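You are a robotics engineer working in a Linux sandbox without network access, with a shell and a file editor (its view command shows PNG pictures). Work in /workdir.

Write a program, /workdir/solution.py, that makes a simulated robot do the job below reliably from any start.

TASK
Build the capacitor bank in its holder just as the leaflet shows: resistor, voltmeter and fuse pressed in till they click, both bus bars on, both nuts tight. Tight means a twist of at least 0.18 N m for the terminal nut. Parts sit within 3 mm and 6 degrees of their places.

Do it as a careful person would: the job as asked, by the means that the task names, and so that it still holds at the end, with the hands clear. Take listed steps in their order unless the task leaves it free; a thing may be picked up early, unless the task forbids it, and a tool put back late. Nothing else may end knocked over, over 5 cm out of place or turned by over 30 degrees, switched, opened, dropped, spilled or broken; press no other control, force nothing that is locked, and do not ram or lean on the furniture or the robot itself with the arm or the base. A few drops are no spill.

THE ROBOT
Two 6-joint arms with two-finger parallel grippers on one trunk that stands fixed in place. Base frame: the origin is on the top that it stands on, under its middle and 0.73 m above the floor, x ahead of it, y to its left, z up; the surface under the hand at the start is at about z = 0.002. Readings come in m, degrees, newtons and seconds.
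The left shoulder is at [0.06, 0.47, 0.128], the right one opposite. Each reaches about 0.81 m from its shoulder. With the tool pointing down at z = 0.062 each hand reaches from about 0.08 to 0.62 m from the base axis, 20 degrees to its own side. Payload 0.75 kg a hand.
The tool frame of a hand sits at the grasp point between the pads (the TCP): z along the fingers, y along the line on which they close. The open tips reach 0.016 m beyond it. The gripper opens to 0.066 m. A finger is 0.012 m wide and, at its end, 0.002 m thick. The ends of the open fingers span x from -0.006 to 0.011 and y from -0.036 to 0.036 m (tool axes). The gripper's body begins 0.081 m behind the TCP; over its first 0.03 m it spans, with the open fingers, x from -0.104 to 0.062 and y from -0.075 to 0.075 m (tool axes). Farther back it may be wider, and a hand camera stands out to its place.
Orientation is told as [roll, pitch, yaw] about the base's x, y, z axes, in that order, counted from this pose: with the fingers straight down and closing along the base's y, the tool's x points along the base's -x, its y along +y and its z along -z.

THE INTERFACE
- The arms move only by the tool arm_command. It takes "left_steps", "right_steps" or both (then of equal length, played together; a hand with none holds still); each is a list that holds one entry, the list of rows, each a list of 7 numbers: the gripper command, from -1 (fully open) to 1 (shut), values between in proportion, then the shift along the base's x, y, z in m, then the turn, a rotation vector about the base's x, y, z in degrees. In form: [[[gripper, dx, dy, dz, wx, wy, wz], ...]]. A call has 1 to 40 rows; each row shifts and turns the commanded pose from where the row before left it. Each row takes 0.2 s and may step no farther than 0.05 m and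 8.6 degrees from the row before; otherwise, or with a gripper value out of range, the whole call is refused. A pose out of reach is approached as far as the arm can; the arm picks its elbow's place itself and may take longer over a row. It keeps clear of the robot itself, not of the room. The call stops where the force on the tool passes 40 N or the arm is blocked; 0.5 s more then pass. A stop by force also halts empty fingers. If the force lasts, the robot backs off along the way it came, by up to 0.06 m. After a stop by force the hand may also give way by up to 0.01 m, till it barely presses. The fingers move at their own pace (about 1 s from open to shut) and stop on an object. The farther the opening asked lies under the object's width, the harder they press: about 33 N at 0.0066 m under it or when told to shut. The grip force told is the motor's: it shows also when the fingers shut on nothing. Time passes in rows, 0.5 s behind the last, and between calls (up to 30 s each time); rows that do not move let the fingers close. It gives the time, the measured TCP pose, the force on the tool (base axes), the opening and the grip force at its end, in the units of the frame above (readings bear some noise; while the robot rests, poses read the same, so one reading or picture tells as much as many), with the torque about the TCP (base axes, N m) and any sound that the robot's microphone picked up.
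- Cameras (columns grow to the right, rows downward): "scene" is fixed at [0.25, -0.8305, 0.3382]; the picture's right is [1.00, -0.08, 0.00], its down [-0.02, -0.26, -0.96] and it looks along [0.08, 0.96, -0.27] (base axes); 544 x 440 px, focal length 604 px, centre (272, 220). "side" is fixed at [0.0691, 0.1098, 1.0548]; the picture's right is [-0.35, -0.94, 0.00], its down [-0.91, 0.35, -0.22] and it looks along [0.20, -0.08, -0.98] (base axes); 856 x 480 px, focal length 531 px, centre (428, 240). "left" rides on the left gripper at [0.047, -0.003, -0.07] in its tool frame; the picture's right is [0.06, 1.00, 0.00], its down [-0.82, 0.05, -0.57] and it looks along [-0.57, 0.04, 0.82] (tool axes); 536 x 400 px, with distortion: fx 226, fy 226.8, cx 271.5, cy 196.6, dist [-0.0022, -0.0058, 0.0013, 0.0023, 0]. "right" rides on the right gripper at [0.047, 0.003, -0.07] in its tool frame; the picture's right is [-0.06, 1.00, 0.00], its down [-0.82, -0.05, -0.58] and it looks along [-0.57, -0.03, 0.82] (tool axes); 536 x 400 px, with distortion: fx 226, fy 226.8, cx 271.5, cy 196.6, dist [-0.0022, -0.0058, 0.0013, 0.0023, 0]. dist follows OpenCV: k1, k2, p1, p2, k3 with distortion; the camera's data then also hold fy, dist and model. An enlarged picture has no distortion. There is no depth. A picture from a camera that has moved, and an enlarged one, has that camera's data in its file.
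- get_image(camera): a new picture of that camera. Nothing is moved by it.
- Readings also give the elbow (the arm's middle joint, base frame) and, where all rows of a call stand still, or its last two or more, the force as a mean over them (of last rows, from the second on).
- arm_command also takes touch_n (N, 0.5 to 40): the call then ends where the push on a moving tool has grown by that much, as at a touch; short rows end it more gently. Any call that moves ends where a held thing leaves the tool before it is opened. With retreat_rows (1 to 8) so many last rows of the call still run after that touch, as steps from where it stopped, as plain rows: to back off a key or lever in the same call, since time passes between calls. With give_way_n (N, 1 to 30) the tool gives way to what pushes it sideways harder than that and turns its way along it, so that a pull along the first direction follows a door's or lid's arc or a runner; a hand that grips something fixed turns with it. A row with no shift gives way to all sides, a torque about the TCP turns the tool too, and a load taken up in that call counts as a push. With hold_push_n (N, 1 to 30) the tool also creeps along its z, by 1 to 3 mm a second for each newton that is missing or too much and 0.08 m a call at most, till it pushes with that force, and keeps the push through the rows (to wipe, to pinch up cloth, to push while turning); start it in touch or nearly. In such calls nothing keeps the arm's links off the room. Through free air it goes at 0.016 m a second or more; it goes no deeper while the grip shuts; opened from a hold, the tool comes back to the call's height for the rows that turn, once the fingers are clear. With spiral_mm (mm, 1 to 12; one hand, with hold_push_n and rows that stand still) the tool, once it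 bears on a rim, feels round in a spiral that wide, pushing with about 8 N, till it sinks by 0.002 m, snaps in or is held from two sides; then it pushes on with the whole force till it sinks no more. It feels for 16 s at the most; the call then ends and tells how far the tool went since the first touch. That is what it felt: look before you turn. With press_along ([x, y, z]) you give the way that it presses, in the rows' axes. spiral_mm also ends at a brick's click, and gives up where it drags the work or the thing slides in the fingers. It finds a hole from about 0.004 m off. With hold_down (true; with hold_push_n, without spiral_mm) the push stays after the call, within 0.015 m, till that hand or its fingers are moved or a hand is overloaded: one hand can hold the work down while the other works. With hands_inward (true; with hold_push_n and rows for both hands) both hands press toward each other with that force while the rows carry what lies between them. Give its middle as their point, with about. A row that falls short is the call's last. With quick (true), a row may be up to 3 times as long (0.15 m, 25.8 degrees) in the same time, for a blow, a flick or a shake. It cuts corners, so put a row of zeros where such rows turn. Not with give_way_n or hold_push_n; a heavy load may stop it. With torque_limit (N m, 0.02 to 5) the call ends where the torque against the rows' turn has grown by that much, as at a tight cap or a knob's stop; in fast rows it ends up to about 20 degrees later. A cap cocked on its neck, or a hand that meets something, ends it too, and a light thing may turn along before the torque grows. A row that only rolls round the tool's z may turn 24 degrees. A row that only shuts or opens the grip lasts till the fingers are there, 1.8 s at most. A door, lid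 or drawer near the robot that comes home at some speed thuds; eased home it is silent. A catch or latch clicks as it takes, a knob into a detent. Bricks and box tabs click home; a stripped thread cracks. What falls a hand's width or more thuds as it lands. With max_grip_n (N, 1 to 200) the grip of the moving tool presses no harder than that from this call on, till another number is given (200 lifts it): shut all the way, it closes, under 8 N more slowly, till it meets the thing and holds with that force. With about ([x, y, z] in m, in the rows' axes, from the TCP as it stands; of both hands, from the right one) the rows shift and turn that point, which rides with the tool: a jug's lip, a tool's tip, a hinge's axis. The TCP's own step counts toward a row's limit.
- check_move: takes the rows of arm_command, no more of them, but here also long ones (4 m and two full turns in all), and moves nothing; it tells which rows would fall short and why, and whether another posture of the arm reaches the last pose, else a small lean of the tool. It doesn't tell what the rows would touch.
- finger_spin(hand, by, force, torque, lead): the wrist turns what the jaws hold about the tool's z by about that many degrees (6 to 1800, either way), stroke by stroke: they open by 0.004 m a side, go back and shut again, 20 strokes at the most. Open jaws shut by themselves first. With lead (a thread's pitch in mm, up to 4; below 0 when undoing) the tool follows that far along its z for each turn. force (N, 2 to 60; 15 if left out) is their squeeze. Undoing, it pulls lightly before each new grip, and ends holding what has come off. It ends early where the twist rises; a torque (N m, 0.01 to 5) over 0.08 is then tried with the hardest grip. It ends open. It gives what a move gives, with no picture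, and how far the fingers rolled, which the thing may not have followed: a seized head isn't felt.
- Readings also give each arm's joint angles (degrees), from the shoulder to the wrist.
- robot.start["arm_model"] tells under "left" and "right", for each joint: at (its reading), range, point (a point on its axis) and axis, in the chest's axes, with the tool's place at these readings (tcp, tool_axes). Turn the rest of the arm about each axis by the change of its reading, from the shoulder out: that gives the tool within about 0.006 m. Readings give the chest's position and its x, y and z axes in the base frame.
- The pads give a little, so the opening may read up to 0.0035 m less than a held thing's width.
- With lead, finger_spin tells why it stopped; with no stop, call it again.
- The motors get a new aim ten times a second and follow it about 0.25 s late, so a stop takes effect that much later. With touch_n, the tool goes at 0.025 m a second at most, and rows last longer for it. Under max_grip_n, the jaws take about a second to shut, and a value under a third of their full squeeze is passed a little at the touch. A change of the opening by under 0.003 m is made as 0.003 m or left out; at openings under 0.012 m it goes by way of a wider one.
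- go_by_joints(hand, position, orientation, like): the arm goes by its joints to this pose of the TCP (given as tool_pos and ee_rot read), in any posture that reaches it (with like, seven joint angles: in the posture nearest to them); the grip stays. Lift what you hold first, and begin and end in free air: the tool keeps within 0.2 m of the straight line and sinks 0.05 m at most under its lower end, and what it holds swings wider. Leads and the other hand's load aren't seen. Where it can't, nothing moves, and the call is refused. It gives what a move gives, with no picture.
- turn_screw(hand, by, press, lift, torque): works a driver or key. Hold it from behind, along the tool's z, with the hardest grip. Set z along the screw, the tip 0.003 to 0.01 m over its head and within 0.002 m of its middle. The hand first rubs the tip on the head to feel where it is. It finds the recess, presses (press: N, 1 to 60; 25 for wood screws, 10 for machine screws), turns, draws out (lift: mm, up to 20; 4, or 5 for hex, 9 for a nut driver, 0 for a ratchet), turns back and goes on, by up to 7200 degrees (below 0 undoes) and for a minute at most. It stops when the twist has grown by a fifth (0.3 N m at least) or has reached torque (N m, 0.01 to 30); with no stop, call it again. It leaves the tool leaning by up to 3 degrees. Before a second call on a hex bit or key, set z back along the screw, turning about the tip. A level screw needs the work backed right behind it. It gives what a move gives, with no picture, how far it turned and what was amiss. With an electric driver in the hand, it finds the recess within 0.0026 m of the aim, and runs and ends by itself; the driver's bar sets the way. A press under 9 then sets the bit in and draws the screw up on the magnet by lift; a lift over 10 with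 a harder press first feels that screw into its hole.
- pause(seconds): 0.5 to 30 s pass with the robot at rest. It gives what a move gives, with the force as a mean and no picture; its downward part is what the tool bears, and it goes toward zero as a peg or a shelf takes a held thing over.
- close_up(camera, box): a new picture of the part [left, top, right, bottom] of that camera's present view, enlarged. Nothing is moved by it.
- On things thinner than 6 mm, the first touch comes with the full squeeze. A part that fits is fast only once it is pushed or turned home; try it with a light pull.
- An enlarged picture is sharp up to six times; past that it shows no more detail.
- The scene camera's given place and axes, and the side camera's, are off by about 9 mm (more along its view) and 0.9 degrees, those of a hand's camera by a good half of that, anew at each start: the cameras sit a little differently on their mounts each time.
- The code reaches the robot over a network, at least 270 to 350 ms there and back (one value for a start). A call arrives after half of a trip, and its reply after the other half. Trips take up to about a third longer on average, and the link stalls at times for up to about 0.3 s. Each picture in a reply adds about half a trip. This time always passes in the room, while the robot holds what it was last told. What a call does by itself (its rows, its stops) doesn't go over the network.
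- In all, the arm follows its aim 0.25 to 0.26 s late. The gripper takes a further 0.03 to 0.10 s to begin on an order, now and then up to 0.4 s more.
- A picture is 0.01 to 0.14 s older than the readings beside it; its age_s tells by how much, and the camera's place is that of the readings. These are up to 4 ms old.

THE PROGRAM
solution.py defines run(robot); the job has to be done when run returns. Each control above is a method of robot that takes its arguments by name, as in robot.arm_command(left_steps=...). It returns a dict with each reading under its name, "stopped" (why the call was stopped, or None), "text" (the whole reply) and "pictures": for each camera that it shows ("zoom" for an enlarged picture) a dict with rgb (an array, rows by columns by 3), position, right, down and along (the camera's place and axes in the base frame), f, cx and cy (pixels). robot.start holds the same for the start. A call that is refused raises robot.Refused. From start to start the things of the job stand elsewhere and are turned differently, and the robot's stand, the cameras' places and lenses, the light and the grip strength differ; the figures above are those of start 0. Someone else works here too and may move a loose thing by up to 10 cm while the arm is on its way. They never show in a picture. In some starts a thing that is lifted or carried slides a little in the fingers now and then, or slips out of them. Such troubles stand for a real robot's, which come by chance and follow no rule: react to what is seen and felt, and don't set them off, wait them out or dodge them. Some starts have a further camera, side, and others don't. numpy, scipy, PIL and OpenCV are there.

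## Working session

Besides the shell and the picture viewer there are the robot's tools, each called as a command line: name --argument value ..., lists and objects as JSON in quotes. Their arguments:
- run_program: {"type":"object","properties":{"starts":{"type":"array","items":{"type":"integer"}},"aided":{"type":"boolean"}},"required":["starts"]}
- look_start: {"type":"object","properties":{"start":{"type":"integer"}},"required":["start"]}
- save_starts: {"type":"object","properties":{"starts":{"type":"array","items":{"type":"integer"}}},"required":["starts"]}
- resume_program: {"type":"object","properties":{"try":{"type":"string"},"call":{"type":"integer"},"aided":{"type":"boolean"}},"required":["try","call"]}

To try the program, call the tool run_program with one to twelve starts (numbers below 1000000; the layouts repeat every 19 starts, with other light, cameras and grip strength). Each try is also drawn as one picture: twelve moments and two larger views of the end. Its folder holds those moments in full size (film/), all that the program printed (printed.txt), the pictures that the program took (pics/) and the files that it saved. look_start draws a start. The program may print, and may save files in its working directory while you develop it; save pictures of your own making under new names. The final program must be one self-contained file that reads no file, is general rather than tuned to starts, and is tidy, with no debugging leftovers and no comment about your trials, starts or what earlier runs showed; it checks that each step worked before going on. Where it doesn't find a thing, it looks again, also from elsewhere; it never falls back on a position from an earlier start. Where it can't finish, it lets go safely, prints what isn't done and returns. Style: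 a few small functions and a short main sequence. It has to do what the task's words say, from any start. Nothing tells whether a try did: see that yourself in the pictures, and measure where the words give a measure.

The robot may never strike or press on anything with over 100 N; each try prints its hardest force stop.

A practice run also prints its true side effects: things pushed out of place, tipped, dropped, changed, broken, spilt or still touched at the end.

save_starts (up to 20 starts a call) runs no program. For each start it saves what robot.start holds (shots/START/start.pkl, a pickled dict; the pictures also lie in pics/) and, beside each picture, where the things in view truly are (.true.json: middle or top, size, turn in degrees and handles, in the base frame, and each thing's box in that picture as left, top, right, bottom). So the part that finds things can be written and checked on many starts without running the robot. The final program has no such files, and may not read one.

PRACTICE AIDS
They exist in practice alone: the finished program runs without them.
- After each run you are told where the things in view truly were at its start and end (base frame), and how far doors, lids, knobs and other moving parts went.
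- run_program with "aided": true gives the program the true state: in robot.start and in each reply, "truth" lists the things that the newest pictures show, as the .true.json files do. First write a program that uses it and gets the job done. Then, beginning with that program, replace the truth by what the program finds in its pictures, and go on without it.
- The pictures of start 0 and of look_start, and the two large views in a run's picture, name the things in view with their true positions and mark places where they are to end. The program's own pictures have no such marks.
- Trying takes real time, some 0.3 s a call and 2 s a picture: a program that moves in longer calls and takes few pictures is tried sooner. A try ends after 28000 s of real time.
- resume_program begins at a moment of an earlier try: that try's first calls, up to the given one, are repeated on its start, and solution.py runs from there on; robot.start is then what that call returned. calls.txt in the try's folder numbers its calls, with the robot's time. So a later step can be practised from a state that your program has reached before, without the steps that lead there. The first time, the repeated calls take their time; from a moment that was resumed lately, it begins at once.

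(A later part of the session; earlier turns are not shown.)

```bash
cd /workdir; cat src/s6_bench.py src/s7_planner.py
```

```text
# ---------------------------------------------------------------- the parts, their places and what stands in the way

PAD_TIP = np.array([3.3, 0, 16.7]) * MM
LEAFLET_FOOT = 0.515
ROUND = range(0, 360, 15)
UPRIGHT, ON_SIDE, UPSIDE_DOWN, OTHER_SIDE = spin("x", (0, 90, 180, 270))
ON_END, ABOUT_FACE = spin("y", 90), spin("z", 180)


class Kind:
    """A kind of part. Lengths are given in mm.

    pinches: (point, frame whose y is the closing line, width); passes: how far the fingertips may pass the point;
    places: (x, y, z, yaw) in the holder; entry: how deep it goes into or onto its place; flips: motions after which
    it looks much the same; rests: how it is laid out on a table; tumbles: how else it may lie after a fall.
    """

    def __init__(self, name, pinches, passes, places, entry, flips, rests, tumbles, any_yaw=False, pad=PAD_TIP):
        self.name, self.shape, self.entry, self.any_yaw = name, SHAPES[name], entry * MM, any_yaw
        self.places = [flat(x * MM, y * MM, z * MM, yaw) for x, y, z, yaw in places]
        self.rests, self.tumbles = rests, tumbles
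        options = [(pose(np.array(point) * MM) @ frame @ spin("y", pitch) @ DOWN @ pose((0, 0, depth * MM) - pad),
                    width * MM, 1 - depth / max(passes))
                   for (point, frame, width), pitch, depth in itertools.product(pinches, range(-180, 180, 10), passes)]
        self.grasps, self.widths, self.shallow = map(np.array, zip(*options))
        low, high = self.shape.corners.min(0), self.shape.corners.max(0)
        self.middle, self.size = (low + high) / 2, high - low
        self.bounds, self.foot = lattice(low, high, 0.03), lattice(low, high * (1, 1, 0) + low * (0, 0, 1), 0.3)
        self.surround = lattice(low - 0.008, high + 0.008, 0.1)
        self.lookalikes = pose(self.middle * (1, 0, 1)) @ np.array([UPRIGHT, *flips]) @ pose(-self.middle * (1, 0, 1))
        self.paint, self.is_long = self.shape.solids[0][0], self.size[0] > 0.1
        self.level = 0.004 if self.is_long else np.ptp(carry(rests[-1], self.shape.corners)[:, 2]) / 2 + 0.003

    def resting(self, rest, point, yaws):
        """The poses of the part when it rests this way up, with its middle over a point of a level surface."""
        poses = spin("z", yaws) @ rest
        poses[:, :3, 3] += point - carry(poses, self.middle) * (1, 1, 0)
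        return raised(poses, point[2] - carry(poses[0], self.shape.corners)[:, 2].min())


def from_the_top(tools):
    """Whether a hand comes from above and closes along the level."""
    return (tools[..., 2, 2] < -0.48) & (np.abs(tools[..., 2, 1]) < 0.2)


def around(point, widths, frame=UPRIGHT):
    return [(point, frame @ spin("z", yaw), width) for yaw, width in widths.items()]


def bar_kind(name, place):
    pinches = around((-27, 0, 16), {0: 12, 90: 28, 180: 12, 270: 28})
    flips = [pose((x * MM, 0, 0)) @ turn for x in (0, -54, 54) for turn in (UPRIGHT, ABOUT_FACE)][1:]
    return Kind(name, pinches, (7, 3), [place], 11.7, flips, [UPRIGHT], [ON_SIDE, OTHER_SIDE])


KINDS = {kind.name: kind for kind in [
    Kind("resistor", around((0, 0, 14.5), {0: 15, 90: 50, 180: 15, 270: 50})
         + around((0, 0, 11), {0: 22, 180: 22}, ON_SIDE), (0.5, 3, 5), [(-85, FRONT_ROW, 0, 0)], 6.7,
         [spin(axis, 180) for axis in "xyz"], [UPRIGHT, ON_SIDE], [ON_END]),
    Kind("voltmeter", around((0, 0, 15), {0: 26, 90: 48, 180: 26, 270: 48})
         + around((0, 0, 12.3), {0: 24.5, 180: 24.5}, ON_SIDE), (3, 5.5), [(0, FRONT_ROW, 0, 0)], 6.7,
         [ABOUT_FACE], [UPRIGHT], [ON_SIDE, UPSIDE_DOWN, OTHER_SIDE, ON_END]),
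    Kind("fuse", around((0, 0, 21), dict.fromkeys(ROUND, 18)), (2.5, 6), [(85, FRONT_ROW, 0, 0)], 11.8,
         [UPSIDE_DOWN], [UPRIGHT, ON_SIDE], [], any_yaw=True),
    Kind("can", around((0, 0, 42), dict.fromkeys(ROUND, 40)), (8,), [(x, 0, 0, 0) for x in RINGS], 14,
         [*spin("z", range(10, 360, 10)), *(pose((0, 0, -10.5 * MM)) @ UPSIDE_DOWN @ spin("z", ROUND))],
         [UPRIGHT], [ON_END, OTHER_SIDE]),
    bar_kind("black bar", (-27, -10, 63.3, 0)),
    bar_kind("red bar", (27, 10, 63.3, 180)),
    Kind("nut", around((0, 0, 11.5), dict.fromkeys(ROUND, 27.5)), (1.5, 6),
         [(*at, 66.3, 0) for at in POSTS.values()], 8.7, [], [UPRIGHT], [ON_SIDE, UPSIDE_DOWN], any_yaw=True, pad=PAD_TIP * (0, 1, 1)),
]}


def levelled(T):
    """The pose, turned about its origin so that one of its axes is upright, if that axis nearly is."""
    axis = np.abs(T[2, :3]).argmax()
    turn = np.cross(T[:3, axis] * np.sign(T[2, axis]), (0, 0, 1))
    return pose(T[:3, 3]) @ pose(turn=turn * (norm(turn) < 8 * DEG)) @ pose(-T[:3, 3]) @ T


class Part:
    """pose: where it last stood; held: its pose in the tool's frame, while in a hand; place: the one it fills."""

    def __init__(self, kind, T):
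        self.kind, self.pose, self.held, self.place = kind, T, None, None
        self.is_touched = False

    @property
    def middle(self):
        return carry(self.pose, self.kind.middle)

    @property
    def is_upright(self):
        return self.pose[2, 2] > 0.9

    @property
    def bottom(self):
        return carry(self.pose, self.kind.shape.corners)[:, 2].min()


def hand_points(opening):
    """Points on the fingers, then on the gripper's rail, camera, bracket and wrist, in the tool's frame."""
    finger = [(x, y, 16.7 - back) for back in (0, 8, 17, 27, 39, 51)
              for x in (-3 - 0.45 * back, 3.3, 9.6 + 0.32 * back) for y in (0, 2.5 + 0.42 * back)]
    finger = np.array(finger) * MM + (0, opening / 2, 0)
    return np.vstack([finger, finger * (1, -1, 1), HAND_BODY])


HAND_BODY = np.vstack([lattice((-24, -75, -68), (24, 75, -68), 30), lattice((42, -10, -64), (55, 10, -64), 20),
                       lattice((63, -10, -76), (63, 10, -76), 20), lattice((-96, -24, -86), (-56, 24, -86), 25),
                       lattice((-106, -24, -106), (-106, 24, -106), 25),
                       lathe([(52, z) for z in range(-110, -281, -34)], angles=np.arange(0, 360, 30))]) * MM


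def distances(points, block):
    """How far the points lie outside a block: (pose, half size, whether it is round about its z)."""
    T, half, is_round = block
    over = np.abs(carry(inv(T), points)) - half
    if is_round:
        over = np.stack([norm(over[..., :2] + half[:2]) - half[0], over[..., 2]], -1)
    return norm(np.maximum(over, 0)) + np.minimum(over.max(-1), 0)


def blocks(scene):
    return [(T @ pose(middle), half, is_round) for shape, T in scene for middle, half, is_round in shape.blocks]


def slab(foot, low, high):
    """The room of a leaflet whose foot runs along y at this x and which leans back."""
    middle = pose((foot, (low + high) / 2, 0)) @ spin("y", 28) @ pose((0.1, 0, 0.1))
    return middle, np.array([0.1, (high - low) / 2, 0.21]), False


class Bench:
    """What is known of the table: the holder, the parts, and the room that belongs to other things.

    lost: where a part was last seen; is_upset: a part may have fallen; mishaps: poses of the tool that went wrong.
    """

    def __init__(self, arms, holder):
        self.arms, self.holder, self.parts = arms, holder, []
        self.lost, self.is_upset, self.mishaps, self.failed_looks = None, False, [], []

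    def missing(self):
        return [kind for kind in KINDS.values() if sum(part.kind is kind for part in self.parts) < len(kind.places)]

    def loose(self, kind):
        return [part for part in self.parts if part.kind is kind and part.place is None]

    def forget(self, part):
        self.parts = [other for other in self.parts if other is not part]
        self.lost = part.middle

    def note(self, part):
        self.parts.append(part)
        self.lost = self.lost if self.missing() else None
        return part

    def is_own(self, points):
        """Whether these points lie on the stretch of the table that belongs to this job."""
        return np.abs(points[..., 1] - self.holder[1, 3] - 0.04) < 0.41

    def floor(self, point):
        """The height of the table or of the holder's plate under this point."""
        x, y, _ = carry(inv(self.holder), point) / MM
        return PLATE_TOP if abs(x) < 155 and -82 < y < 38 else MM

    def scene(self, without=None):
        return [(HOLDER, self.holder)] + [(p.kind.shape, p.pose) for p in self.parts if p is not without]

    def obstacles(self, without=None):
        y, low, high = self.holder[1, 3], -0.8, 0.8
        for depth, beside, _ in (point for part in self.parts for point in carry(part.pose, part.kind.bounds)):
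            if depth > LEAFLET_FOOT + 0.015 and abs(beside - y) > 0.15:
                low, high = (low, min(high, beside - 0.04)) if beside > y else (max(low, beside + 0.04), high)
        fixed = [slab(LEAFLET_FOOT, low, high), slab(0.39, y + 0.42, 1), slab(LEAFLET_FOOT, -1, y - 0.38),
                 (pose((0.3, y + 0.75, 0)), np.array([0.3, 0.25, 0.1]), False),
                 (pose((0.4, y - 0.63, 0)), np.array([0.2, 0.25, 0.04]), False),
                 (np.eye(4), np.array([0.055, 0.055, 1]), True)]
        fixed += [(pose((0.06, side * 0.47, 0)), np.array([0.095, 0.095, 0.17]), True) for side in (-1, 1)]
        return fixed + blocks(self.scene(without))

    def free_places(self, kind):
        taken = [part.place for part in self.parts if part.kind is kind]
        return {k: self.holder @ T for k, T in enumerate(kind.places) if k not in taken}

    def entered_place(self, part):
        """The free place in or on which the part already stands, if any."""
        kind = part.kind
        for k, goal in self.free_places(kind).items():
            off = twist(inv(goal) @ part.pose)
            tilt = np.arccos(min(goal[:3, 2] @ part.pose[:3, 2], 1)) if kind.any_yaw else norm(off[3:])
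            if norm(off[:2]) < 0.005 and abs(off[2]) < kind.entry + 0.004 and tilt < 10 * DEG:
                return k


def clearance(points, obstacles, floor=-1.0, most=0.04):
    """The least distance of each set of points (last but one axis) from the obstacles that rise above the floor."""
    least = np.full(points.shape[:-1], most)
    cloud = points.reshape(-1, 3)
    low, high = cloud.min(0), cloud.max(0)
    for block in obstacles:
        T, half, _ = block
        extent = np.abs(T[:3, :3]) @ half
        if T[2, 3] + extent[2] > floor + MM and np.all(np.abs(T[:3, 3] - (low + high) / 2) < extent + (high - low) / 2 + most):
            near = np.all(np.abs(points - T[:3, 3]) < extent + most, axis=-1)
            least[near] = np.minimum(least[near], distances(points[near], block))
    return least.min(-1)


# ---------------------------------------------------------------- choosing arms, grasps and stops on the way

def approach_opening(width):
    return np.minimum(width + 0.016, FULL_OPENING)


def grasp_costs(bench, kind, T, floor, obstacles, fitting):
    """For each arm and grasp, how awkward it is to hold a part at this pose; fitting: it is being put in its place."""
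    arms, tools = bench.arms, T @ kind.grasps
    lean = np.arccos(np.clip(-tools[:, 2, 2], -1, 1)) / DEG
    costs = np.full((len(arms), len(tools)), np.inf)
    is_screwing = fitting and kind.name == "nut"
    usable = from_the_top(tools) & ((lean < 3) & (kind.shallow == 0) if is_screwing else lean < 90 - 45 * fitting)
    for width in np.unique(kind.widths[usable]):
        chosen = np.flatnonzero(usable & (kind.widths == width))
        points = carry(tools[chosen], hand_points(width + 0.008 if fitting else approach_opening(width)))
        heights = points[..., 2] - floor
        cost = 5 * np.exp(-clearance(points, obstacles, floor) / (4 * MM)) + 0.5 * kind.shallow[chosen]
        cost += (lean[chosen] / (25 if fitting else 45)) ** 2 + 0.3 * (width > 0.045)
        cost += (2 + 2 * fitting) * (kind.is_long and width > 0.02)
        cost += np.exp((1.5 * MM - heights.min(1).clip(-0.01)) / (0.5 * MM))
        cost += np.exp((0.012 - heights[:, -len(HAND_BODY):].min(1)) / 0.005)
        for mishap in bench.mishaps:
            cost += 0.6 * np.exp(-norm(twist(inv(mishap) @ tools[chosen]) / np.repeat((0.03, 25 * DEG), 3)) ** 2)
        for own, arm in zip(costs, arms):
            joints = joints_for(arm.shoulder, raised(tools[chosen], 0.025))
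            margins = arm.margins(joints) / (2.5, 5, 7, 8, 4, 8)
            margins[:, 4] = np.minimum(margins[:, 4], (joints[:, 4] - 20) / 10)
            own[chosen] = 3 * is_screwing * (joints[:, 5] > -30)
            own[chosen] += np.where(margins.min(1) > 0.4, cost + 2 * np.exp(-margins.clip(0)).sum(1), np.inf)
    return costs


def stops(bench, part, obstacles):
    """Roomy poses on the table between the arms at which a part can be set down to be taken anew."""
    kind, mat_edge = part.kind, bench.holder[0, 3] - 0.166
    rests = [UPRIGHT] + [levelled(part.pose)] * (not part.is_upright) + [ON_SIDE] * int(part.pose[2, 2] < -0.9)
    for x, y in itertools.product((0.15, 0.245), (-0.1, 0, 0.1)):
        spots = lattice((x - 0.03, y - 0.04, 0), (x + 0.03, y + 0.04, 0), 0.011)
        dislike = 0.2 * norm(spots - (x, y, 0)) + 0.02 * (np.abs(spots[:, 0] - mat_edge) < 0.02)
        for turned in np.vstack([kind.resting(rest, (0, 0, MM), range(0, 360, 30)) for rest in rests]):
            room = clearance(spots[:, None] + carry(turned, kind.bounds), obstacles, 0.002, 0.03)
            best = np.argmax(room - dislike)
            if room[best] > 0.01:
                yield pose(spots[best]) @ turned


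STOP_COST = 1.5
Move = collections.namedtuple("Move", "cost part arm grasp width goal place")


def plan(bench, part):
    """The first move of the easiest way to bring the part to a free place; place is None for a stop on the table."""
    kind, obstacles, entered = part.kind, bench.obstacles(part), bench.entered_place(part)
    goals = [(T @ spin("z", yaw), k) for k, T in bench.free_places(kind).items()
             for yaw in (ROUND if kind.any_yaw else [0])]
    if entered is not None:
        goals = [min(goals, key=lambda goal: (goal[1] != entered, norm(twist(inv(goal[0]) @ part.pose)[3:])))]
    taking = grasp_costs(bench, kind, part.pose, part.bottom, obstacles, False)
    totals = np.array([grasp_costs(bench, kind, T, T[2, 3] + 0.0067 * (kind.name != "nut"), obstacles, True)
                       for T, _ in goals])
    if entered is None and (taking + totals).min() > STOP_COST + 1:
        places = list(stops(bench, part, obstacles))
        costs = np.array([grasp_costs(bench, kind, T, MM, obstacles, False) for T in places])
        costs = costs.reshape(-1, *taking.shape)
        direct = onward = totals.min(0)
        for _ in range(4):
            via = costs + (costs + onward).min((1, 2), keepdims=True) + STOP_COST
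            onward = np.minimum(direct, via.min(0, initial=np.inf))
        goals, totals = goals + [(T, None) for T in places], np.concatenate([totals, via])
    totals = totals + taking
    goal, arm, grasp = np.unravel_index(totals.argmin(), totals.shape)
    return Move(totals.min(), part, bench.arms[arm], kind.grasps[grasp], kind.widths[grasp], *goals[goal])
```

```bash
cd /workdir; cat src/s8_finder.py; cat dev/harness.py dev/t_full.py dev/truthpose.py
```

```text
# ---------------------------------------------------------------- finding the parts

ON_TABLE = [4 * MM] * 3 + [2.5 * DEG] * 3
SEEN = 0.55


def evidence(colours, paint):
    """How much each colour looks like this paint."""
    if paint == "black":
        return -colours[..., 2] - 0.5 * norm(colours[..., :2])
    a, b = PAINT_FEATURES[paint][:2] / norm(PAINT_FEATURES[paint][:2])
    return colours[..., :2] @ (a, b) - 1.5 * np.abs(colours[..., :2] @ (-b, a))


def has_its_colour(view, kind, T, scene, leeway=28):
    """Whether the picture has the part's main hue, to within so many degrees, where the part should be."""
    pixels = view.project(carry(T, lattice(kind.middle - kind.size / 2, kind.middle + kind.size / 2, 0.004)))
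    paints, _, owners = view.cast(pixels, [(kind.shape, T)] + scene)
    pixels = pixels[(paints == kind.paint) & (owners == 0) & view.inside(pixels)]
    if kind.paint == "black" or not len(pixels):
        return len(pixels) > 0
    colour = sample(view.features, pixels).mean((0, 1))
    return norm(colour[:2]) > 0.035 and abs(wrapped(heading(colour) - heading(PAINT_FEATURES[kind.paint]))) < leeway


def uncovered(view, scene):
    """Which pixels show none of the known things, the holder's plate and rings apart."""
    mask = np.ones(view.rgb.shape[:2], np.uint8)
    for shape, T in scene:
        for paint, corners, _ in shape.solids:
            if paint not in ("plate", "wall", "rim"):
                cv2.fillConvexPoly(mask, cv2.convexHull(view.project(carry(T, corners)).astype(np.int32)), 0)
    return cv2.erode(mask, np.ones((5, 5), np.uint8))


def spots(view, kind, scene, allowed, most):
    """Where on the table patches of the part's paint and size stand out: (point, yaws to try)."""
    step = 2 * MM
    colours, seen, places = from_above(view, kind.level, step)
    seen *= cv2.remap(uncovered(view, scene), view.project(places).astype(np.float32), None, cv2.INTER_NEAREST)
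    length, width = kind.size[:2] / step
    like = np.where(seen > 0, evidence(colours, kind.paint), -1).astype(np.float32)
    like = cv2.morphologyEx(like, cv2.MORPH_CLOSE, np.ones((int(0.8 * width) | 1,) * 2, np.uint8))
    like = cv2.morphologyEx(like + 2 - 2 * seen, cv2.MORPH_TOPHAT, np.ones((int(width + 16) | 1,) * 2, np.uint8))
    like = 0.15 * np.tanh(like / 0.15) * seen
    best, turns = np.zeros_like(like), np.zeros_like(like)
    cells = np.stack(np.meshgrid(*[np.arange(-int(length / 2) - 4, int(length / 2) + 5)] * 2, 0, indexing="ij"), -1)
    for yaw in range(0, 180, 3) if kind.is_long else [0]:
        x, y, _ = np.abs(np.moveaxis(carry(spin("z", -yaw), cells[:, :, 0]), -1, 0))
        core = (x < length / 2) & (y < width / 2) if kind.is_long else np.hypot(x, y) < (length + width) / 4
        flank = cv2.dilate(core.astype(np.uint8), np.ones((7, 7), np.uint8)) > core
        match = cv2.filter2D(like, -1, core / core.sum() - 0.5 * flank / flank.sum(), borderType=cv2.BORDER_CONSTANT)
        best, turns = np.maximum(best, match), np.where(match > best, yaw, turns)
    steep = view.camera[2, 3] > 0.7 * norm(places[..., :2] - view.camera[:2, 3])
    best *= allowed(places) & steep
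    for _ in range(most):
        cell = np.unravel_index(best.argmax(), best.shape)
        if best[cell] > 0.02:
            yield places[cell], turns[cell] + np.array([0, 180]) if kind.is_long else np.array(ROUND)
        best[norm(places - places[cell]) < 0.012 + kind.size[0] / 2] = 0


def likest(view, kind, guesses, scene, reach):
    """These poses, each shifted by up to reach (m) to explain the colours best, with their correlations, best first."""
    corners = [view.project(carry(T, kind.shape.corners)) for T in guesses]
    middle = carry(guesses[0], kind.middle)
    per_mm = view.scale(middle) * MM
    cell = max(1, per_mm * (1.5 if kind.is_long or kind.name == "can" else 0.7))
    low = np.min(corners, (0, 1)) - 7 * per_mm
    mask = np.zeros((((np.max(corners, (0, 1)) + 7 * per_mm - low) / cell).astype(int) + 1)[::-1], np.uint8)
    cv2.fillConvexPoly(mask, cv2.convexHull(((np.vstack(corners) - low) / cell).astype(np.int32)), 1)
    mask = cv2.dilate(mask, np.ones((int(10 * per_mm / cell) | 1,) * 2, np.uint8))
    pixels = np.argwhere(mask)[:, ::-1] * cell + low
    inside = view.inside(pixels)
    free = uncovered(view, scene)[tuple(pixels[inside].astype(int).T[::-1])] > 0
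    if free.sum() < 0.5 * len(pixels):
        return [(guesses[0], 0.0)]
    pixels = pixels[inside][free]
    steps = np.arange(-round(reach / MM * per_mm / cell), round(reach / MM * per_mm / cell) + 1) * cell
    shifts = np.array(list(itertools.product(steps, steps)))
    seen = sample(view.features, pixels + shifts[:, None])
    paints = np.array([view.cast(pixels, [(kind.shape, T)])[0] for T in guesses])
    drawn = np.tile(np.median(seen[len(shifts) // 2][(paints == "").mean(0) > 0.5], 0), paints.shape + (1,))
    for paint in {solid[0] for solid in kind.shape.solids}:
        drawn[paints == paint] = PAINT_FEATURES[paint]
    seen, drawn = ((a - a.mean(1, keepdims=True)).reshape(len(a), -1) for a in (seen, drawn))
    match = (drawn @ seen.T) / (norm(drawn)[:, None] * norm(seen) + 1e-9)
    moves = view.on_level(view.project(middle) + shifts[match.argmax(1)], middle[2]) - middle
    return [(pose(moves[k]) @ guesses[k], match[k].max()) for k in np.argsort(-match.max(1), kind="stable")]


def guess_pose(bench, view, kind, point, yaws, scene):
    """How a part of this kind may lie near the point: poses and their correlations, best first."""
    point = np.r_[point[:2], bench.floor(point)]
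    guesses = np.vstack([kind.resting(rest, point, yaws[:1] if kind.any_yaw and abs(rest[2, 2]) > 0.9 else yaws)
                         for rest in kind.rests + kind.tumbles * bench.is_upset])
    return likest(view, kind, guesses, scene, 0.005 + 0.2 * min(kind.size[0], 0.05))


def settle(view, kind, T, scene, reach=0.01):
    """A part that rests at about this pose, fitted to the picture: its pose and found share."""
    return locate(view, kind.shape, levelled(T), pose(carry(T, kind.middle)), reach, 3 if kind.is_long else 20,
                  ON_TABLE, scene)


def likeliest(view, kind, guesses, scene, reach=0.01):
    """Of these (pose, merit), the best when the found share of its outline is added: pose, merit and share."""
    fits = [(*settle(view, kind, T, scene, reach), match) for T, match in guesses]
    T, share, match = max(fits, key=lambda found: found[1] + found[2])
    return T, match, share


def viewpoint(bench, kind, T):
    """An arm and its joint angles for a clear, slanting look at a part: at a bar's side, or at a lying can's end."""
    middle, tilts = carry(T, kind.middle), np.array([-35, -20, 0, 35])
    backs = np.array([pose((-0.015, 0, -0.125 / np.cos(tilt * DEG))) for tilt in tilts])
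    tools = (pose(middle) @ spin("z", ROUND)[:, None] @ spin("y", tilts) @ DOWN @ backs).reshape(-1, 4, 4)
    eyes = carry(tools, bench.arms[0].mount[:3, 3])
    sights = (eyes - middle) / norm(eyes - middle)[:, None]
    cost = np.abs(np.arccos(sights[:, 2]) - 0.35)
    if kind.is_long or kind.name == "resistor":
        cost = 5 * (0.45 - np.abs(np.cross(sights, T[:3, 0])[:, 2])).clip(0) - np.abs(tools[:, :3, 1] @ T[:3, 0])
    elif kind.name == "can" and abs(T[2, 2]) < 0.5:
        cost = 5 * (0.55 - np.abs(sights @ T[:3, 2])).clip(0)
    obstacles = bench.obstacles()
    sight_lines = middle + sights[:, None] * np.arange(0.02, 0.12, 0.01)[:, None]
    cost += 2 * np.exp(-clearance(sight_lines, obstacles).clip(-0.005) / 0.01)
    cost += 10 * np.exp(-clearance(carry(tools, hand_points(FULL_OPENING)), obstacles) / 0.008)
    cost += sum(np.exp(-norm(eyes - eye) / 0.04) for eye in bench.failed_looks)
    options = []
    for arm in bench.arms:
        joints = joints_for(arm.shoulder, tools)
        effort = np.abs(joints - arm.joints).max(1) / 300 + 0.3 * is_parked(arm)
        options += zip(np.where(arm.margins(joints).min(1) > 0, cost + effort, np.inf), [arm] * len(tools), joints)
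    return min(options, key=lambda option: option[0])


def close_look(bench, kind, T):
    """A picture of what lies at this pose, taken from near by, and the known things that may hide it."""
    cost, arm, joints = viewpoint(bench, kind, T)
    if cost > 8:
        raise Trouble(f"the {kind.name} cannot be seen from near by")
    travel(bench, arm, joints, hand_points(arm.open_to(FULL_OPENING)))
    around_it = carry(T, kind.middle) + lattice(-np.ones(3), np.ones(3), 2) * (0.012 + kind.size.max() / 2)
    return arm.view(around_it), bench.scene() + [arm.fingers()]


def examine(bench, kind, T):
    """Take a close look at what may be a part, and return it if it is one."""
    view, scene = close_look(bench, kind, T)
    middle = carry(T, kind.middle)
    near = spots(view, kind, scene, lambda p: norm(p - middle) < 0.13, 1) if kind.is_long else [(middle, np.array(ROUND))]
    for point, yaws in near:
        guesses = guess_pose(bench, view, kind, point, yaws, scene)[:1 + 5 * bench.is_upset]
        T = likeliest(view, kind, guesses, scene, max(0.01, 0.6 * kind.size.min()))[0]
        lookalikes = likest(view, kind, T @ kind.lookalikes, scene, 0.001)
        T, match, share = likeliest(view, kind, lookalikes if kind.is_long else lookalikes[:1], scene)
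        if share > max(0.7, 1.2 - match) and has_its_colour(view, kind, T, scene, 28 if bench.is_own(point) else 13):
            return Part(kind, T)
    bench.failed_looks.append(view.camera[:3, 3])


def place_seen(bench, view, goal, others):
    """Where this picture shows a place of the holder."""
    holder, share, _ = fit([view], HOLDER, bench.holder, [2 * MM] * 3 + [0.5 * DEG] * 3, 0.003, others)
    return holder @ inv(bench.holder) @ goal if share > 0.5 else goal


def look_into(bench, kind, goal):
    """Look whether a part stands in or on this place; notes and returns it if so."""
    view, scene = close_look(bench, kind, goal)
    seen = place_seen(bench, view, goal, scene[1:] + [(kind.shape, goal)])
    guesses = [(seen, 0.05), (raised(seen, 0.7 * kind.entry), 0)]
    guesses += [(seen @ flip, 0) for flip in kind.lookalikes[1:] if kind.is_long]
    T, _, share = likeliest(view, kind, guesses, scene)
    if share > SEEN and has_its_colour(view, kind, T, scene):
        return bench.note(Part(kind, goal @ inv(seen) @ T))
    bench.failed_looks.append(view.camera[:3, 3])


def overlook(bench, arm, joints):
    """A wide picture from there, and the fingers in it."""
    travel(bench, arm, joints, hand_points(arm.open_to(FULL_OPENING)))
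    return arm.view(), arm.fingers()


def glimpses(bench, kind, views, radius):
    """Poses at which these pictures may show a part of this kind, the likeliest first.

    Beyond the job's own stretch of the table, only this radius around the place of a lost part counts.
    """
    def allowed(places):
        x, y = places[..., 0], places[..., 1] - bench.holder[1, 3]
        strayed = bench.lost is not None and norm((places - bench.lost)[..., :2]) < radius
        return (x > 0.03) & (x < np.where(np.abs(y) < 0.11, LEAFLET_FOOT, 0.6)) & (bench.is_own(places) | strayed)

    found = []
    for view, fingers in views:
        scene = bench.scene() + [fingers]
        for point, yaws in spots(view, kind, scene, allowed, 2 + len(kind.places)):
            T, match = guess_pose(bench, view, kind, point, yaws, scene)[0]
            T, share, _ = fit([view], kind.shape, T, ON_TABLE, 0.004, scene)
            if match + share > 1 and match > 0.3:
                found.append((match + share + bench.is_own(point), T))
    return [T for _, T in sorted(found, key=lambda f: -f[0])]


def searches(bench):
    """Rounds of looks: first around the place where a part was lost, then over the whole table in several ways."""
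    def over(x, y, roll=0):
        arm = bench.arms[int(y < 0)]
        return arm, arm.reachable(flat(x, y, 0.27, roll) @ DOWN)

    if bench.lost is not None:
        arm = bench.arms[int(bench.lost[1] < 0)]
        yield [(arm, aimed(arm, bench.lost * (1, 1, 0), 0.27, 0, 0, roll)) for roll in (-45, 45)]
    for rows in (((0.11, 0.2), (0.28, 0.2), (0.44, 0.18)), ((0.44, 0.3), (0.36, 0.06), (0.2, 0.08), (0.22, 0.36))):
        yield [over(x, side * y) for side in (1, -1) for x, y in rows[::side]]
    yield [over(x, side * y, -side * 90) for side in (1, -1) for x in (0.18, 0.4) for y in (0.04, 0.2, 0.38)]


def identify(bench, kind, T):
    """Note the part that lies at about this pose, if there is one; a fallen one gets a second look."""
    with contextlib.suppress(Trouble):
        part = examine(bench, kind, T)
        if part and bench.is_upset and not part.is_upright:
            part = examine(bench, kind, part.pose) or part
        if part:
            bench.note(part)


def search_views(bench, kind, views, radius):
    """Examine what these pictures suggest, till no part of this kind is missing."""
    tried = []
    for T in glimpses(bench, kind, views, radius):
        middle = carry(T, kind.middle)
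        known = [distances(middle, block) < 0.003 for block in blocks(bench.scene()[1:])]
        if kind in bench.missing() and not any(known + [norm(middle - point) < 0.015 for point in tried]):
            tried.append(middle)
            identify(bench, kind, T)


def find_parts(bench):
    """Look till every part is known, or every way of looking has been tried."""
    for kind in bench.missing():
        for goal in bench.free_places(kind).values():
            if bench.lost is not None and norm((carry(goal, kind.middle) - bench.lost)[:2]) < 0.025:
                look_into(bench, kind, goal)
    for count, looks in enumerate(searches(bench)):
        views = [overlook(bench, arm, joints) for arm, joints in looks if bench.missing()]
        for kind in sorted(bench.missing(), key=lambda kind: -kind.size.max()):
            search_views(bench, kind, views, 0.13 + 0.08 * count)
    bench.lost = None
import pickle,time,glob,os,re,sys,traceback
np.set_printoptions(precision=1,suppress=True,linewidth=200)
LOG=open('log.txt','w',buffering=1)
def log(*a): print(f'[{SPY.n:3d} {SPY.t:6.1f}]',*a,file=LOG)
def six(T): t=twist(T); return np.r_[t[:3]*1000,t[3:]/DEG]
class Spy:
    def __init__(s): s.n=0; s.t=0; s.truth=[]; s.pic=0; s.known={}
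    def bind(s,robot): s.robot=robot; s.start=robot.start; s.Refused=robot.Refused; s.t=robot.start['t']; s.truth=robot.start.get('truth',[]); s.watch(); return s
    def watch(s):
        for t in s.truth:
            if 'centre' in t and t['name'] not in('leaflet',):
                old=s.known.setdefault(t['name'],[]); c=np.array(t['centre']); key=(c,t['yaw'],t.get('tilt'))
                if not any(norm(o[0]-c)<.0025 and abs(wrapped(o[1]-t['yaw']))<6 for o in old):
                    old.append(key)
                    if s.t>105 and c[2]<.06 and not QUIET[0]: log('      TRUTH',t['name'],c*1000,t['yaw'],t.get('tilt'))
    def __getattr__(s,name):
        def call(**k):
            r=getattr(s.robot,name)(**k); s.n+=1; s.t=r.get('t',s.t); s.last=r
            if r.get('truth'): s.truth=r['truth']; s.watch()
            extra=[l for l in r['text'].splitlines() if not re.match(r'\s*(t:|(left|right)_(tool_pos|ee_rot|contact_force|moment|grip_width|finger_force|joint angles|elbow|mean force)|chest|truth|.*joints allow a turn|.*stops so far)',l)]
            if name not in('close_up','get_image') and (r.get('stopped') or name!='arm_command' or len(extra)>0 or re.search('click|thud|sound|crack|heard',r['text'])): log('   *',name,r.get('stopped'),' / '.join(extra)[:600])
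            return r
        return call
SPY=Spy()
def draw_fit(view,shape,T,others):
    img=view.rgb.copy(); e=outline(view,shape,T,list(others))
    if len(e[0]):
        off,st,px,n=find_edges(view,T,e,3)
        for p,s,o in zip(px,st,off): cv2.circle(img,tuple(p.round().astype(int).tolist()),1,(0,255,0) if s>0.5 and abs(o)<1.5 else (255,0,255),-1)
    return img
QUIET=[True]
def keep(view,shape,T,out,share,others,who,**more):
    name=next((k for k,v in SHAPES.items() if v is shape),'holder')
    os.makedirs('fits',exist_ok=True); f=f'fits/{SPY.n:03d}_{name[:5].replace(' ','_')}'
    while os.path.exists(f+'.pkl'): f+='x'
    cv2.imwrite(f+'.jpg',draw_fit(view,shape,out,others)[:,:,::-1])
    v=view; pickle.dump(dict(f=v.f,c=v.centre,cam=v.camera,name=name,T=T,out=out,share=share,who=who,png=cv2.imencode('.png',v.rgb)[1],others=[(next((k for k,q in SHAPES.items() if q is sh),'holder' if sh is HOLDER else round(2000*sh.solids[0][1][:,1].__abs__().min()+1.5,1)),P) for sh,P in others],**more),open(f+'.pkl','wb'))
    log(f'  fit {who} {name} share {share:.2f} moved',six(inv(T)@out),'at',out[:3,3]*1000)
def caller():
    f=sys._getframe(2)
    while f.f_code.co_name in('settle','<listcomp>','<genexpr>','likeliest','identify'): f=f.f_back
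    return f.f_code.co_name
_fit=fit
def fit(views,shape,T,spread,reach,others=(),prior=None):
    out=_fit(views,shape,T,spread,reach,others,prior)
    if not QUIET[0] and caller()=='place_seen': keep(views[0],shape,T,out[0],out[1],others,'place_seen')
    return out
_loc=locate
def locate(view,shape,T,plane,reach,degrees,spread,others):
    out=_loc(view,shape,T,plane,reach,degrees,spread,others); keep(view,shape,T,out[0],out[1],others,caller(),plane=plane,spread=spread); return out
_trim=Arm.trim
def trim(self,target,points):
    r=_trim(self,target,points); g=(carry(self.tool,points)-carry(target,points))*1000
    lag=(carry(tool_at(self.shoulder,self.aim),points)-carry(tool_at(self.shoulder,self.read),points)).mean(0)*1000
    log('    trim miss',g.mean(0),f'max {norm(g[:,:2]).max():.1f} rot',six(self.tool@inv(target))[3:],'z',round(carry(self.tool,points)[:,2].min()*1000,1),'lag',lag,'F',np.array(self.reply[self.name+'_contact_force']),f'short {r*1000:.1f}'); return r
Arm.trim=trim
_so=Arm.set_opening
def set_opening(self,o):
    T=self.tool; _so(self,o); log(f'    opening {o*1000:.0f} -> {self.opening*1000:.1f} force',self.reply[self.name+'_finger_force'],'tool moved',six(inv(T)@self.tool))
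Arm.set_opening=set_opening
def checkpoint(label,arms,bench,**more):
    st=dict(arms=[{k:v for k,v in a.__dict__.items() if k not in('robot','reply')} for a in arms],holder=bench.holder,parts=[(p.kind.name,{k:v for k,v in p.__dict__.items() if k!='kind'}) for p in bench.parts],n=SPY.n,more=more,lost=bench.lost,upset=bench.is_upset,mishaps=bench.mishaps)
    os.makedirs('ckpt',exist_ok=True); pickle.dump(st,open(f'ckpt/{SPY.n}.pkl','wb')); log('CHECKPOINT',label,'call',SPY.n)
def restore(robot):
    if robot.start['t']<5: return None
    path=open('/workdir/dev/resume.txt').read().split()[0]; st=pickle.load(open(path,'rb')); arms=[]
    for d in st['arms']:
        a=Arm.__new__(Arm); a.__dict__.update(d); a.__dict__.setdefault('clicks',0); a.robot=robot; a.reply=robot.start; arms.append(a)
    b=Bench(arms,st['holder'])
    for name,d in st['parts']:
        p=Part(KINDS[name],None); p.__dict__.update(d); b.parts.append(p)
    b.lost=st.get('lost'); b.is_upset=st.get('upset',False); b.mishaps=st.get('mishaps',[])
    SPY.n=st['n']; return arms,b,st['more']
def lean(T): return round(np.degrees(np.arccos(min(1,-T[2,2])))*(1 if T[2,0]<0 else -1))
def describe(m): return f'{m.part.kind.name} cost {m.cost:.1f} {m.arm.name} lean {lean(m.part.pose@m.grasp)}>{lean(m.goal@m.grasp)} width {m.width*1000:.0f} from {m.part.middle*1000} to {m.goal[:3,3]*1000} place {m.place}'
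def true_of(part):
    ts=[truth_part(t) for t in SPY.truth if NAMES.get(t['name'])==part.kind.name]
    if ts:
        t=min(ts,key=lambda t:norm(t.middle-part.middle)); return t.middle*1000,[(x['yaw'],x['tilt']) for x in SPY.truth if 'centre' in x and norm(np.array(x['centre'])-t.middle)<1e-4]
_ex=examine
def examine(bench,kind,T):
    p=_ex(bench,kind,T)
    log('EXAMINE',kind.name,carry(T,kind.middle)*1000,'->',*((p.middle*1000,round(heading(p.pose[:,2 if kind.name in('fuse','can') and abs(p.pose[2,2])<.5 else 0])),p.pose[2,:3],true_of(p)) if p else ['NO'])); return p
_lk=likest
def likest(*a):
    r=_lk(*a)
    if sys._getframe(2).f_code.co_name!='glimpses': log('  likest',[round(float(m),3) for _,m in r[:6]])
    return r
_gl=glimpses
def glimpses(bench,kind,*a):
    r=_gl(bench,kind,*a); log('GLIMPSES',kind.name,' '.join(f'({T[0,3]:.2f},{T[1,3]:.2f})' for T in r)); return r
_hc=has_its_colour
def has_its_colour(*a):
    r=_hc(*a)
    if not r: log('  WRONG COLOUR')
    return r
_li=look_into
def look_into(bench,kind,goal):
    p=_li(bench,kind,goal); log('INTO',kind.name,*((six(inv(goal)@p.pose),'foot %.1f'%(1000*carry(inv(goal)@p.pose,kind.foot)[:,2].max()),true_of(p)) if p else ['NOT SEEN'])); return p
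def logged(step):
    def wrapper(bench,m):
        checkpoint(m.part.kind.name,bench.arms,bench); log('MOVE',describe(m))
        try: step(bench,m)
        except Exception as e:
            log('TROUBLE',repr(e),'hand',m.arm.tool[:3,3]*1000,'opening',m.arm.opening,'truth',true_of(m.part)); raise
        log('RESULT',six(inv(m.goal)@m.part.pose),true_of(m.part),'goal',carry(m.goal,m.part.kind.middle)*1000)
    return wrapper
put_aside,fit_in=logged(put_aside),logged(fit_in)
_fp=find_parts
def find_parts(bench):
    QUIET[0]=False; checkpoint('find',bench.arms,bench); _fp(bench); log('MISSING',[k.name for k in bench.missing()])
_ch=check_hold
def check_hold(m):
    _ch(m); log('held',six(m.part.held@m.grasp),m.arm.opening)
_pu=push
def push(arm,target,points,*a):
    r=_pu(arm,target,points,*a); log('  pushed',r,np.array(arm.miss(target,points))*1000); return r
_ro=Arm.roll
def roll(self,*a,**k):
    _ro(self,*a,**k); log('    roll',a,self.tool[:3,3]*1000,'j6 %.1f'%self.joints[5],'M',self.reply[self.name+'_moment'][2],self.opening,[(t['centre'][2],t['yaw']) for t in SPY.truth if t['name']=='terminal nut' and norm(np.array(t['centre'])-self.tool[:3,3])<.04])
Arm.roll=roll
_run=run
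def run(robot):
    global calibrate,Bench,Arm,install
    robot=SPY.bind(robot); st=restore(robot); t0=time.process_time()
    try:
        if not st: return _run(robot)
        arms,bench,more=st; QUIET[0]=False
        try:
            for kind in KINDS.values():
                while bench.free_places(kind): install(bench,kind)
        except Trouble as e: print('GAVE UP',e)
        for a in arms: park(a)
    finally:
        import resource; log('END cpu',round(time.process_time()-t0),'rss',resource.getrusage(0).ru_maxrss//1000)
NAMES={'can capacitor':'can','red bus bar':'red bar','black bus bar':'black bar','terminal nut':'nut','voltmeter':'voltmeter','bleed resistor':'resistor','fuse cartridge':'fuse'}
def truth_part(t):
    kind=KINDS[NAMES[t['name']]]; yaw=t['yaw']; R=np.eye(4)
    if 'bar' in kind.name: yaw+=180
    if t.get('tilt',0)>60:
        R=spin('x',90)
        if kind.name=='fuse': yaw+=90
    T=spin('z',yaw)@R
    T[:3,3]=np.array(t['centre'])-carry(T,kind.middle)
    return Part(kind,T)
```

```bash
cd /workdir; cat dev/ed.py; awk 'length>120{print FILENAME": "FNR": "length}' src/*.py; grep -n "PIXEL\|GENERIC\|prior" src/*.py dev/harness.py dev/t_full.py dev/drops*.py; cat dev/drops.py; ls runs/028_start140 | head -20
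```

```text
def sub(f,a,b,n=1):
    f='/workdir/'+f; s=open(f).read(); assert a in s,(f,a); open(f,'w').write(s.replace(a,b) if n==0 else s.replace(a,b,n))
def between(f,a,b,new):
    f='/workdir/'+f; s=open(f).read(); i=s.index(a); j=s.index(b,i) if b else len(s); open(f,'w').write(s[:i]+new+s[j:])
src/s6_bench.py: 73: 135
src/s6_bench.py: 208: 127
src/s8_finder.py: 154: 122
src/sa_assembly.py: 106: 124
src/s2_fit.py:42:        return self.f * local[..., :2] / np.maximum(local[..., 2:], 1e-3) + self.centre - PIXEL
src/s2_fit.py:46:        return np.c_[(pixels + PIXEL - self.centre) / self.f, np.ones(len(pixels))] @ self.camera[:3, :3].T
src/s2_fit.py:82:PIXEL, GENERIC = 0.5, 0.3
src/s2_fit.py:127:    score = np.maximum(score, GENERIC * sharp)
src/s2_fit.py:160:def fit(views, shape, T, spread, reach, others=(), prior=None):
src/s2_fit.py:163:    spread: how far (3 x m, 3 x rad, in its own axes) it may lie from the prior pose.
src/s2_fit.py:166:    prior, stiffness = T if prior is None else prior, np.diag(1 / np.square(spread))
src/s2_fit.py:180:            error = twist(inv(prior) @ T)
dev/harness.py:44:def fit(views,shape,T,spread,reach,others=(),prior=None):
dev/harness.py:45:    out=_fit(views,shape,T,spread,reach,others,prior)

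RNG=[None]; DROPPED=set(); DROP_P=0.25; DROP_KINDS=list(KINDS)
_ct=carry_to
def carry_to(bench,move,goal):
    arm,kind=move.arm,move.part.kind
    if RNG[0] is None: RNG[0]=np.random.default_rng(int(abs(bench.holder[1,3])*1e7))
    rng=RNG[0]
    if sys._getframe(1).f_code.co_name=='bring' and kind.name in DROP_KINDS and kind.name not in DROPPED and rng.random()<DROP_P:
        DROPPED.add(kind.name); u=rng.uniform(0.1,0.99); _f=Arm.follow
        def follow(self,path,rest=2,pace=.04):
            if self is not arm: return _f(self,path,rest,pace)
            way=[self.joints]+list(path); k=u*(len(way)-1); i=int(k)
            _f(self,way[1:i+1]+[way[i]+(k-i)*(way[i+1]-way[i])],0,pace)
            self.set_opening(min(self.opening+.006,.066)); self.set_opening(0)
            log('INDUCED DROP',kind.name,round(u,2),self.tool[:3,3]*1000); print('induced drop',kind.name); raise Trouble('induced drop')
        Arm.follow=follow
        try: _ct(bench,move,goal)
        finally: Arm.follow=_f
    _ct(bench,move,goal)
calls.txt
ckpt
film
film.png
fits
log.txt
pics
printed.txt
solution.py
```

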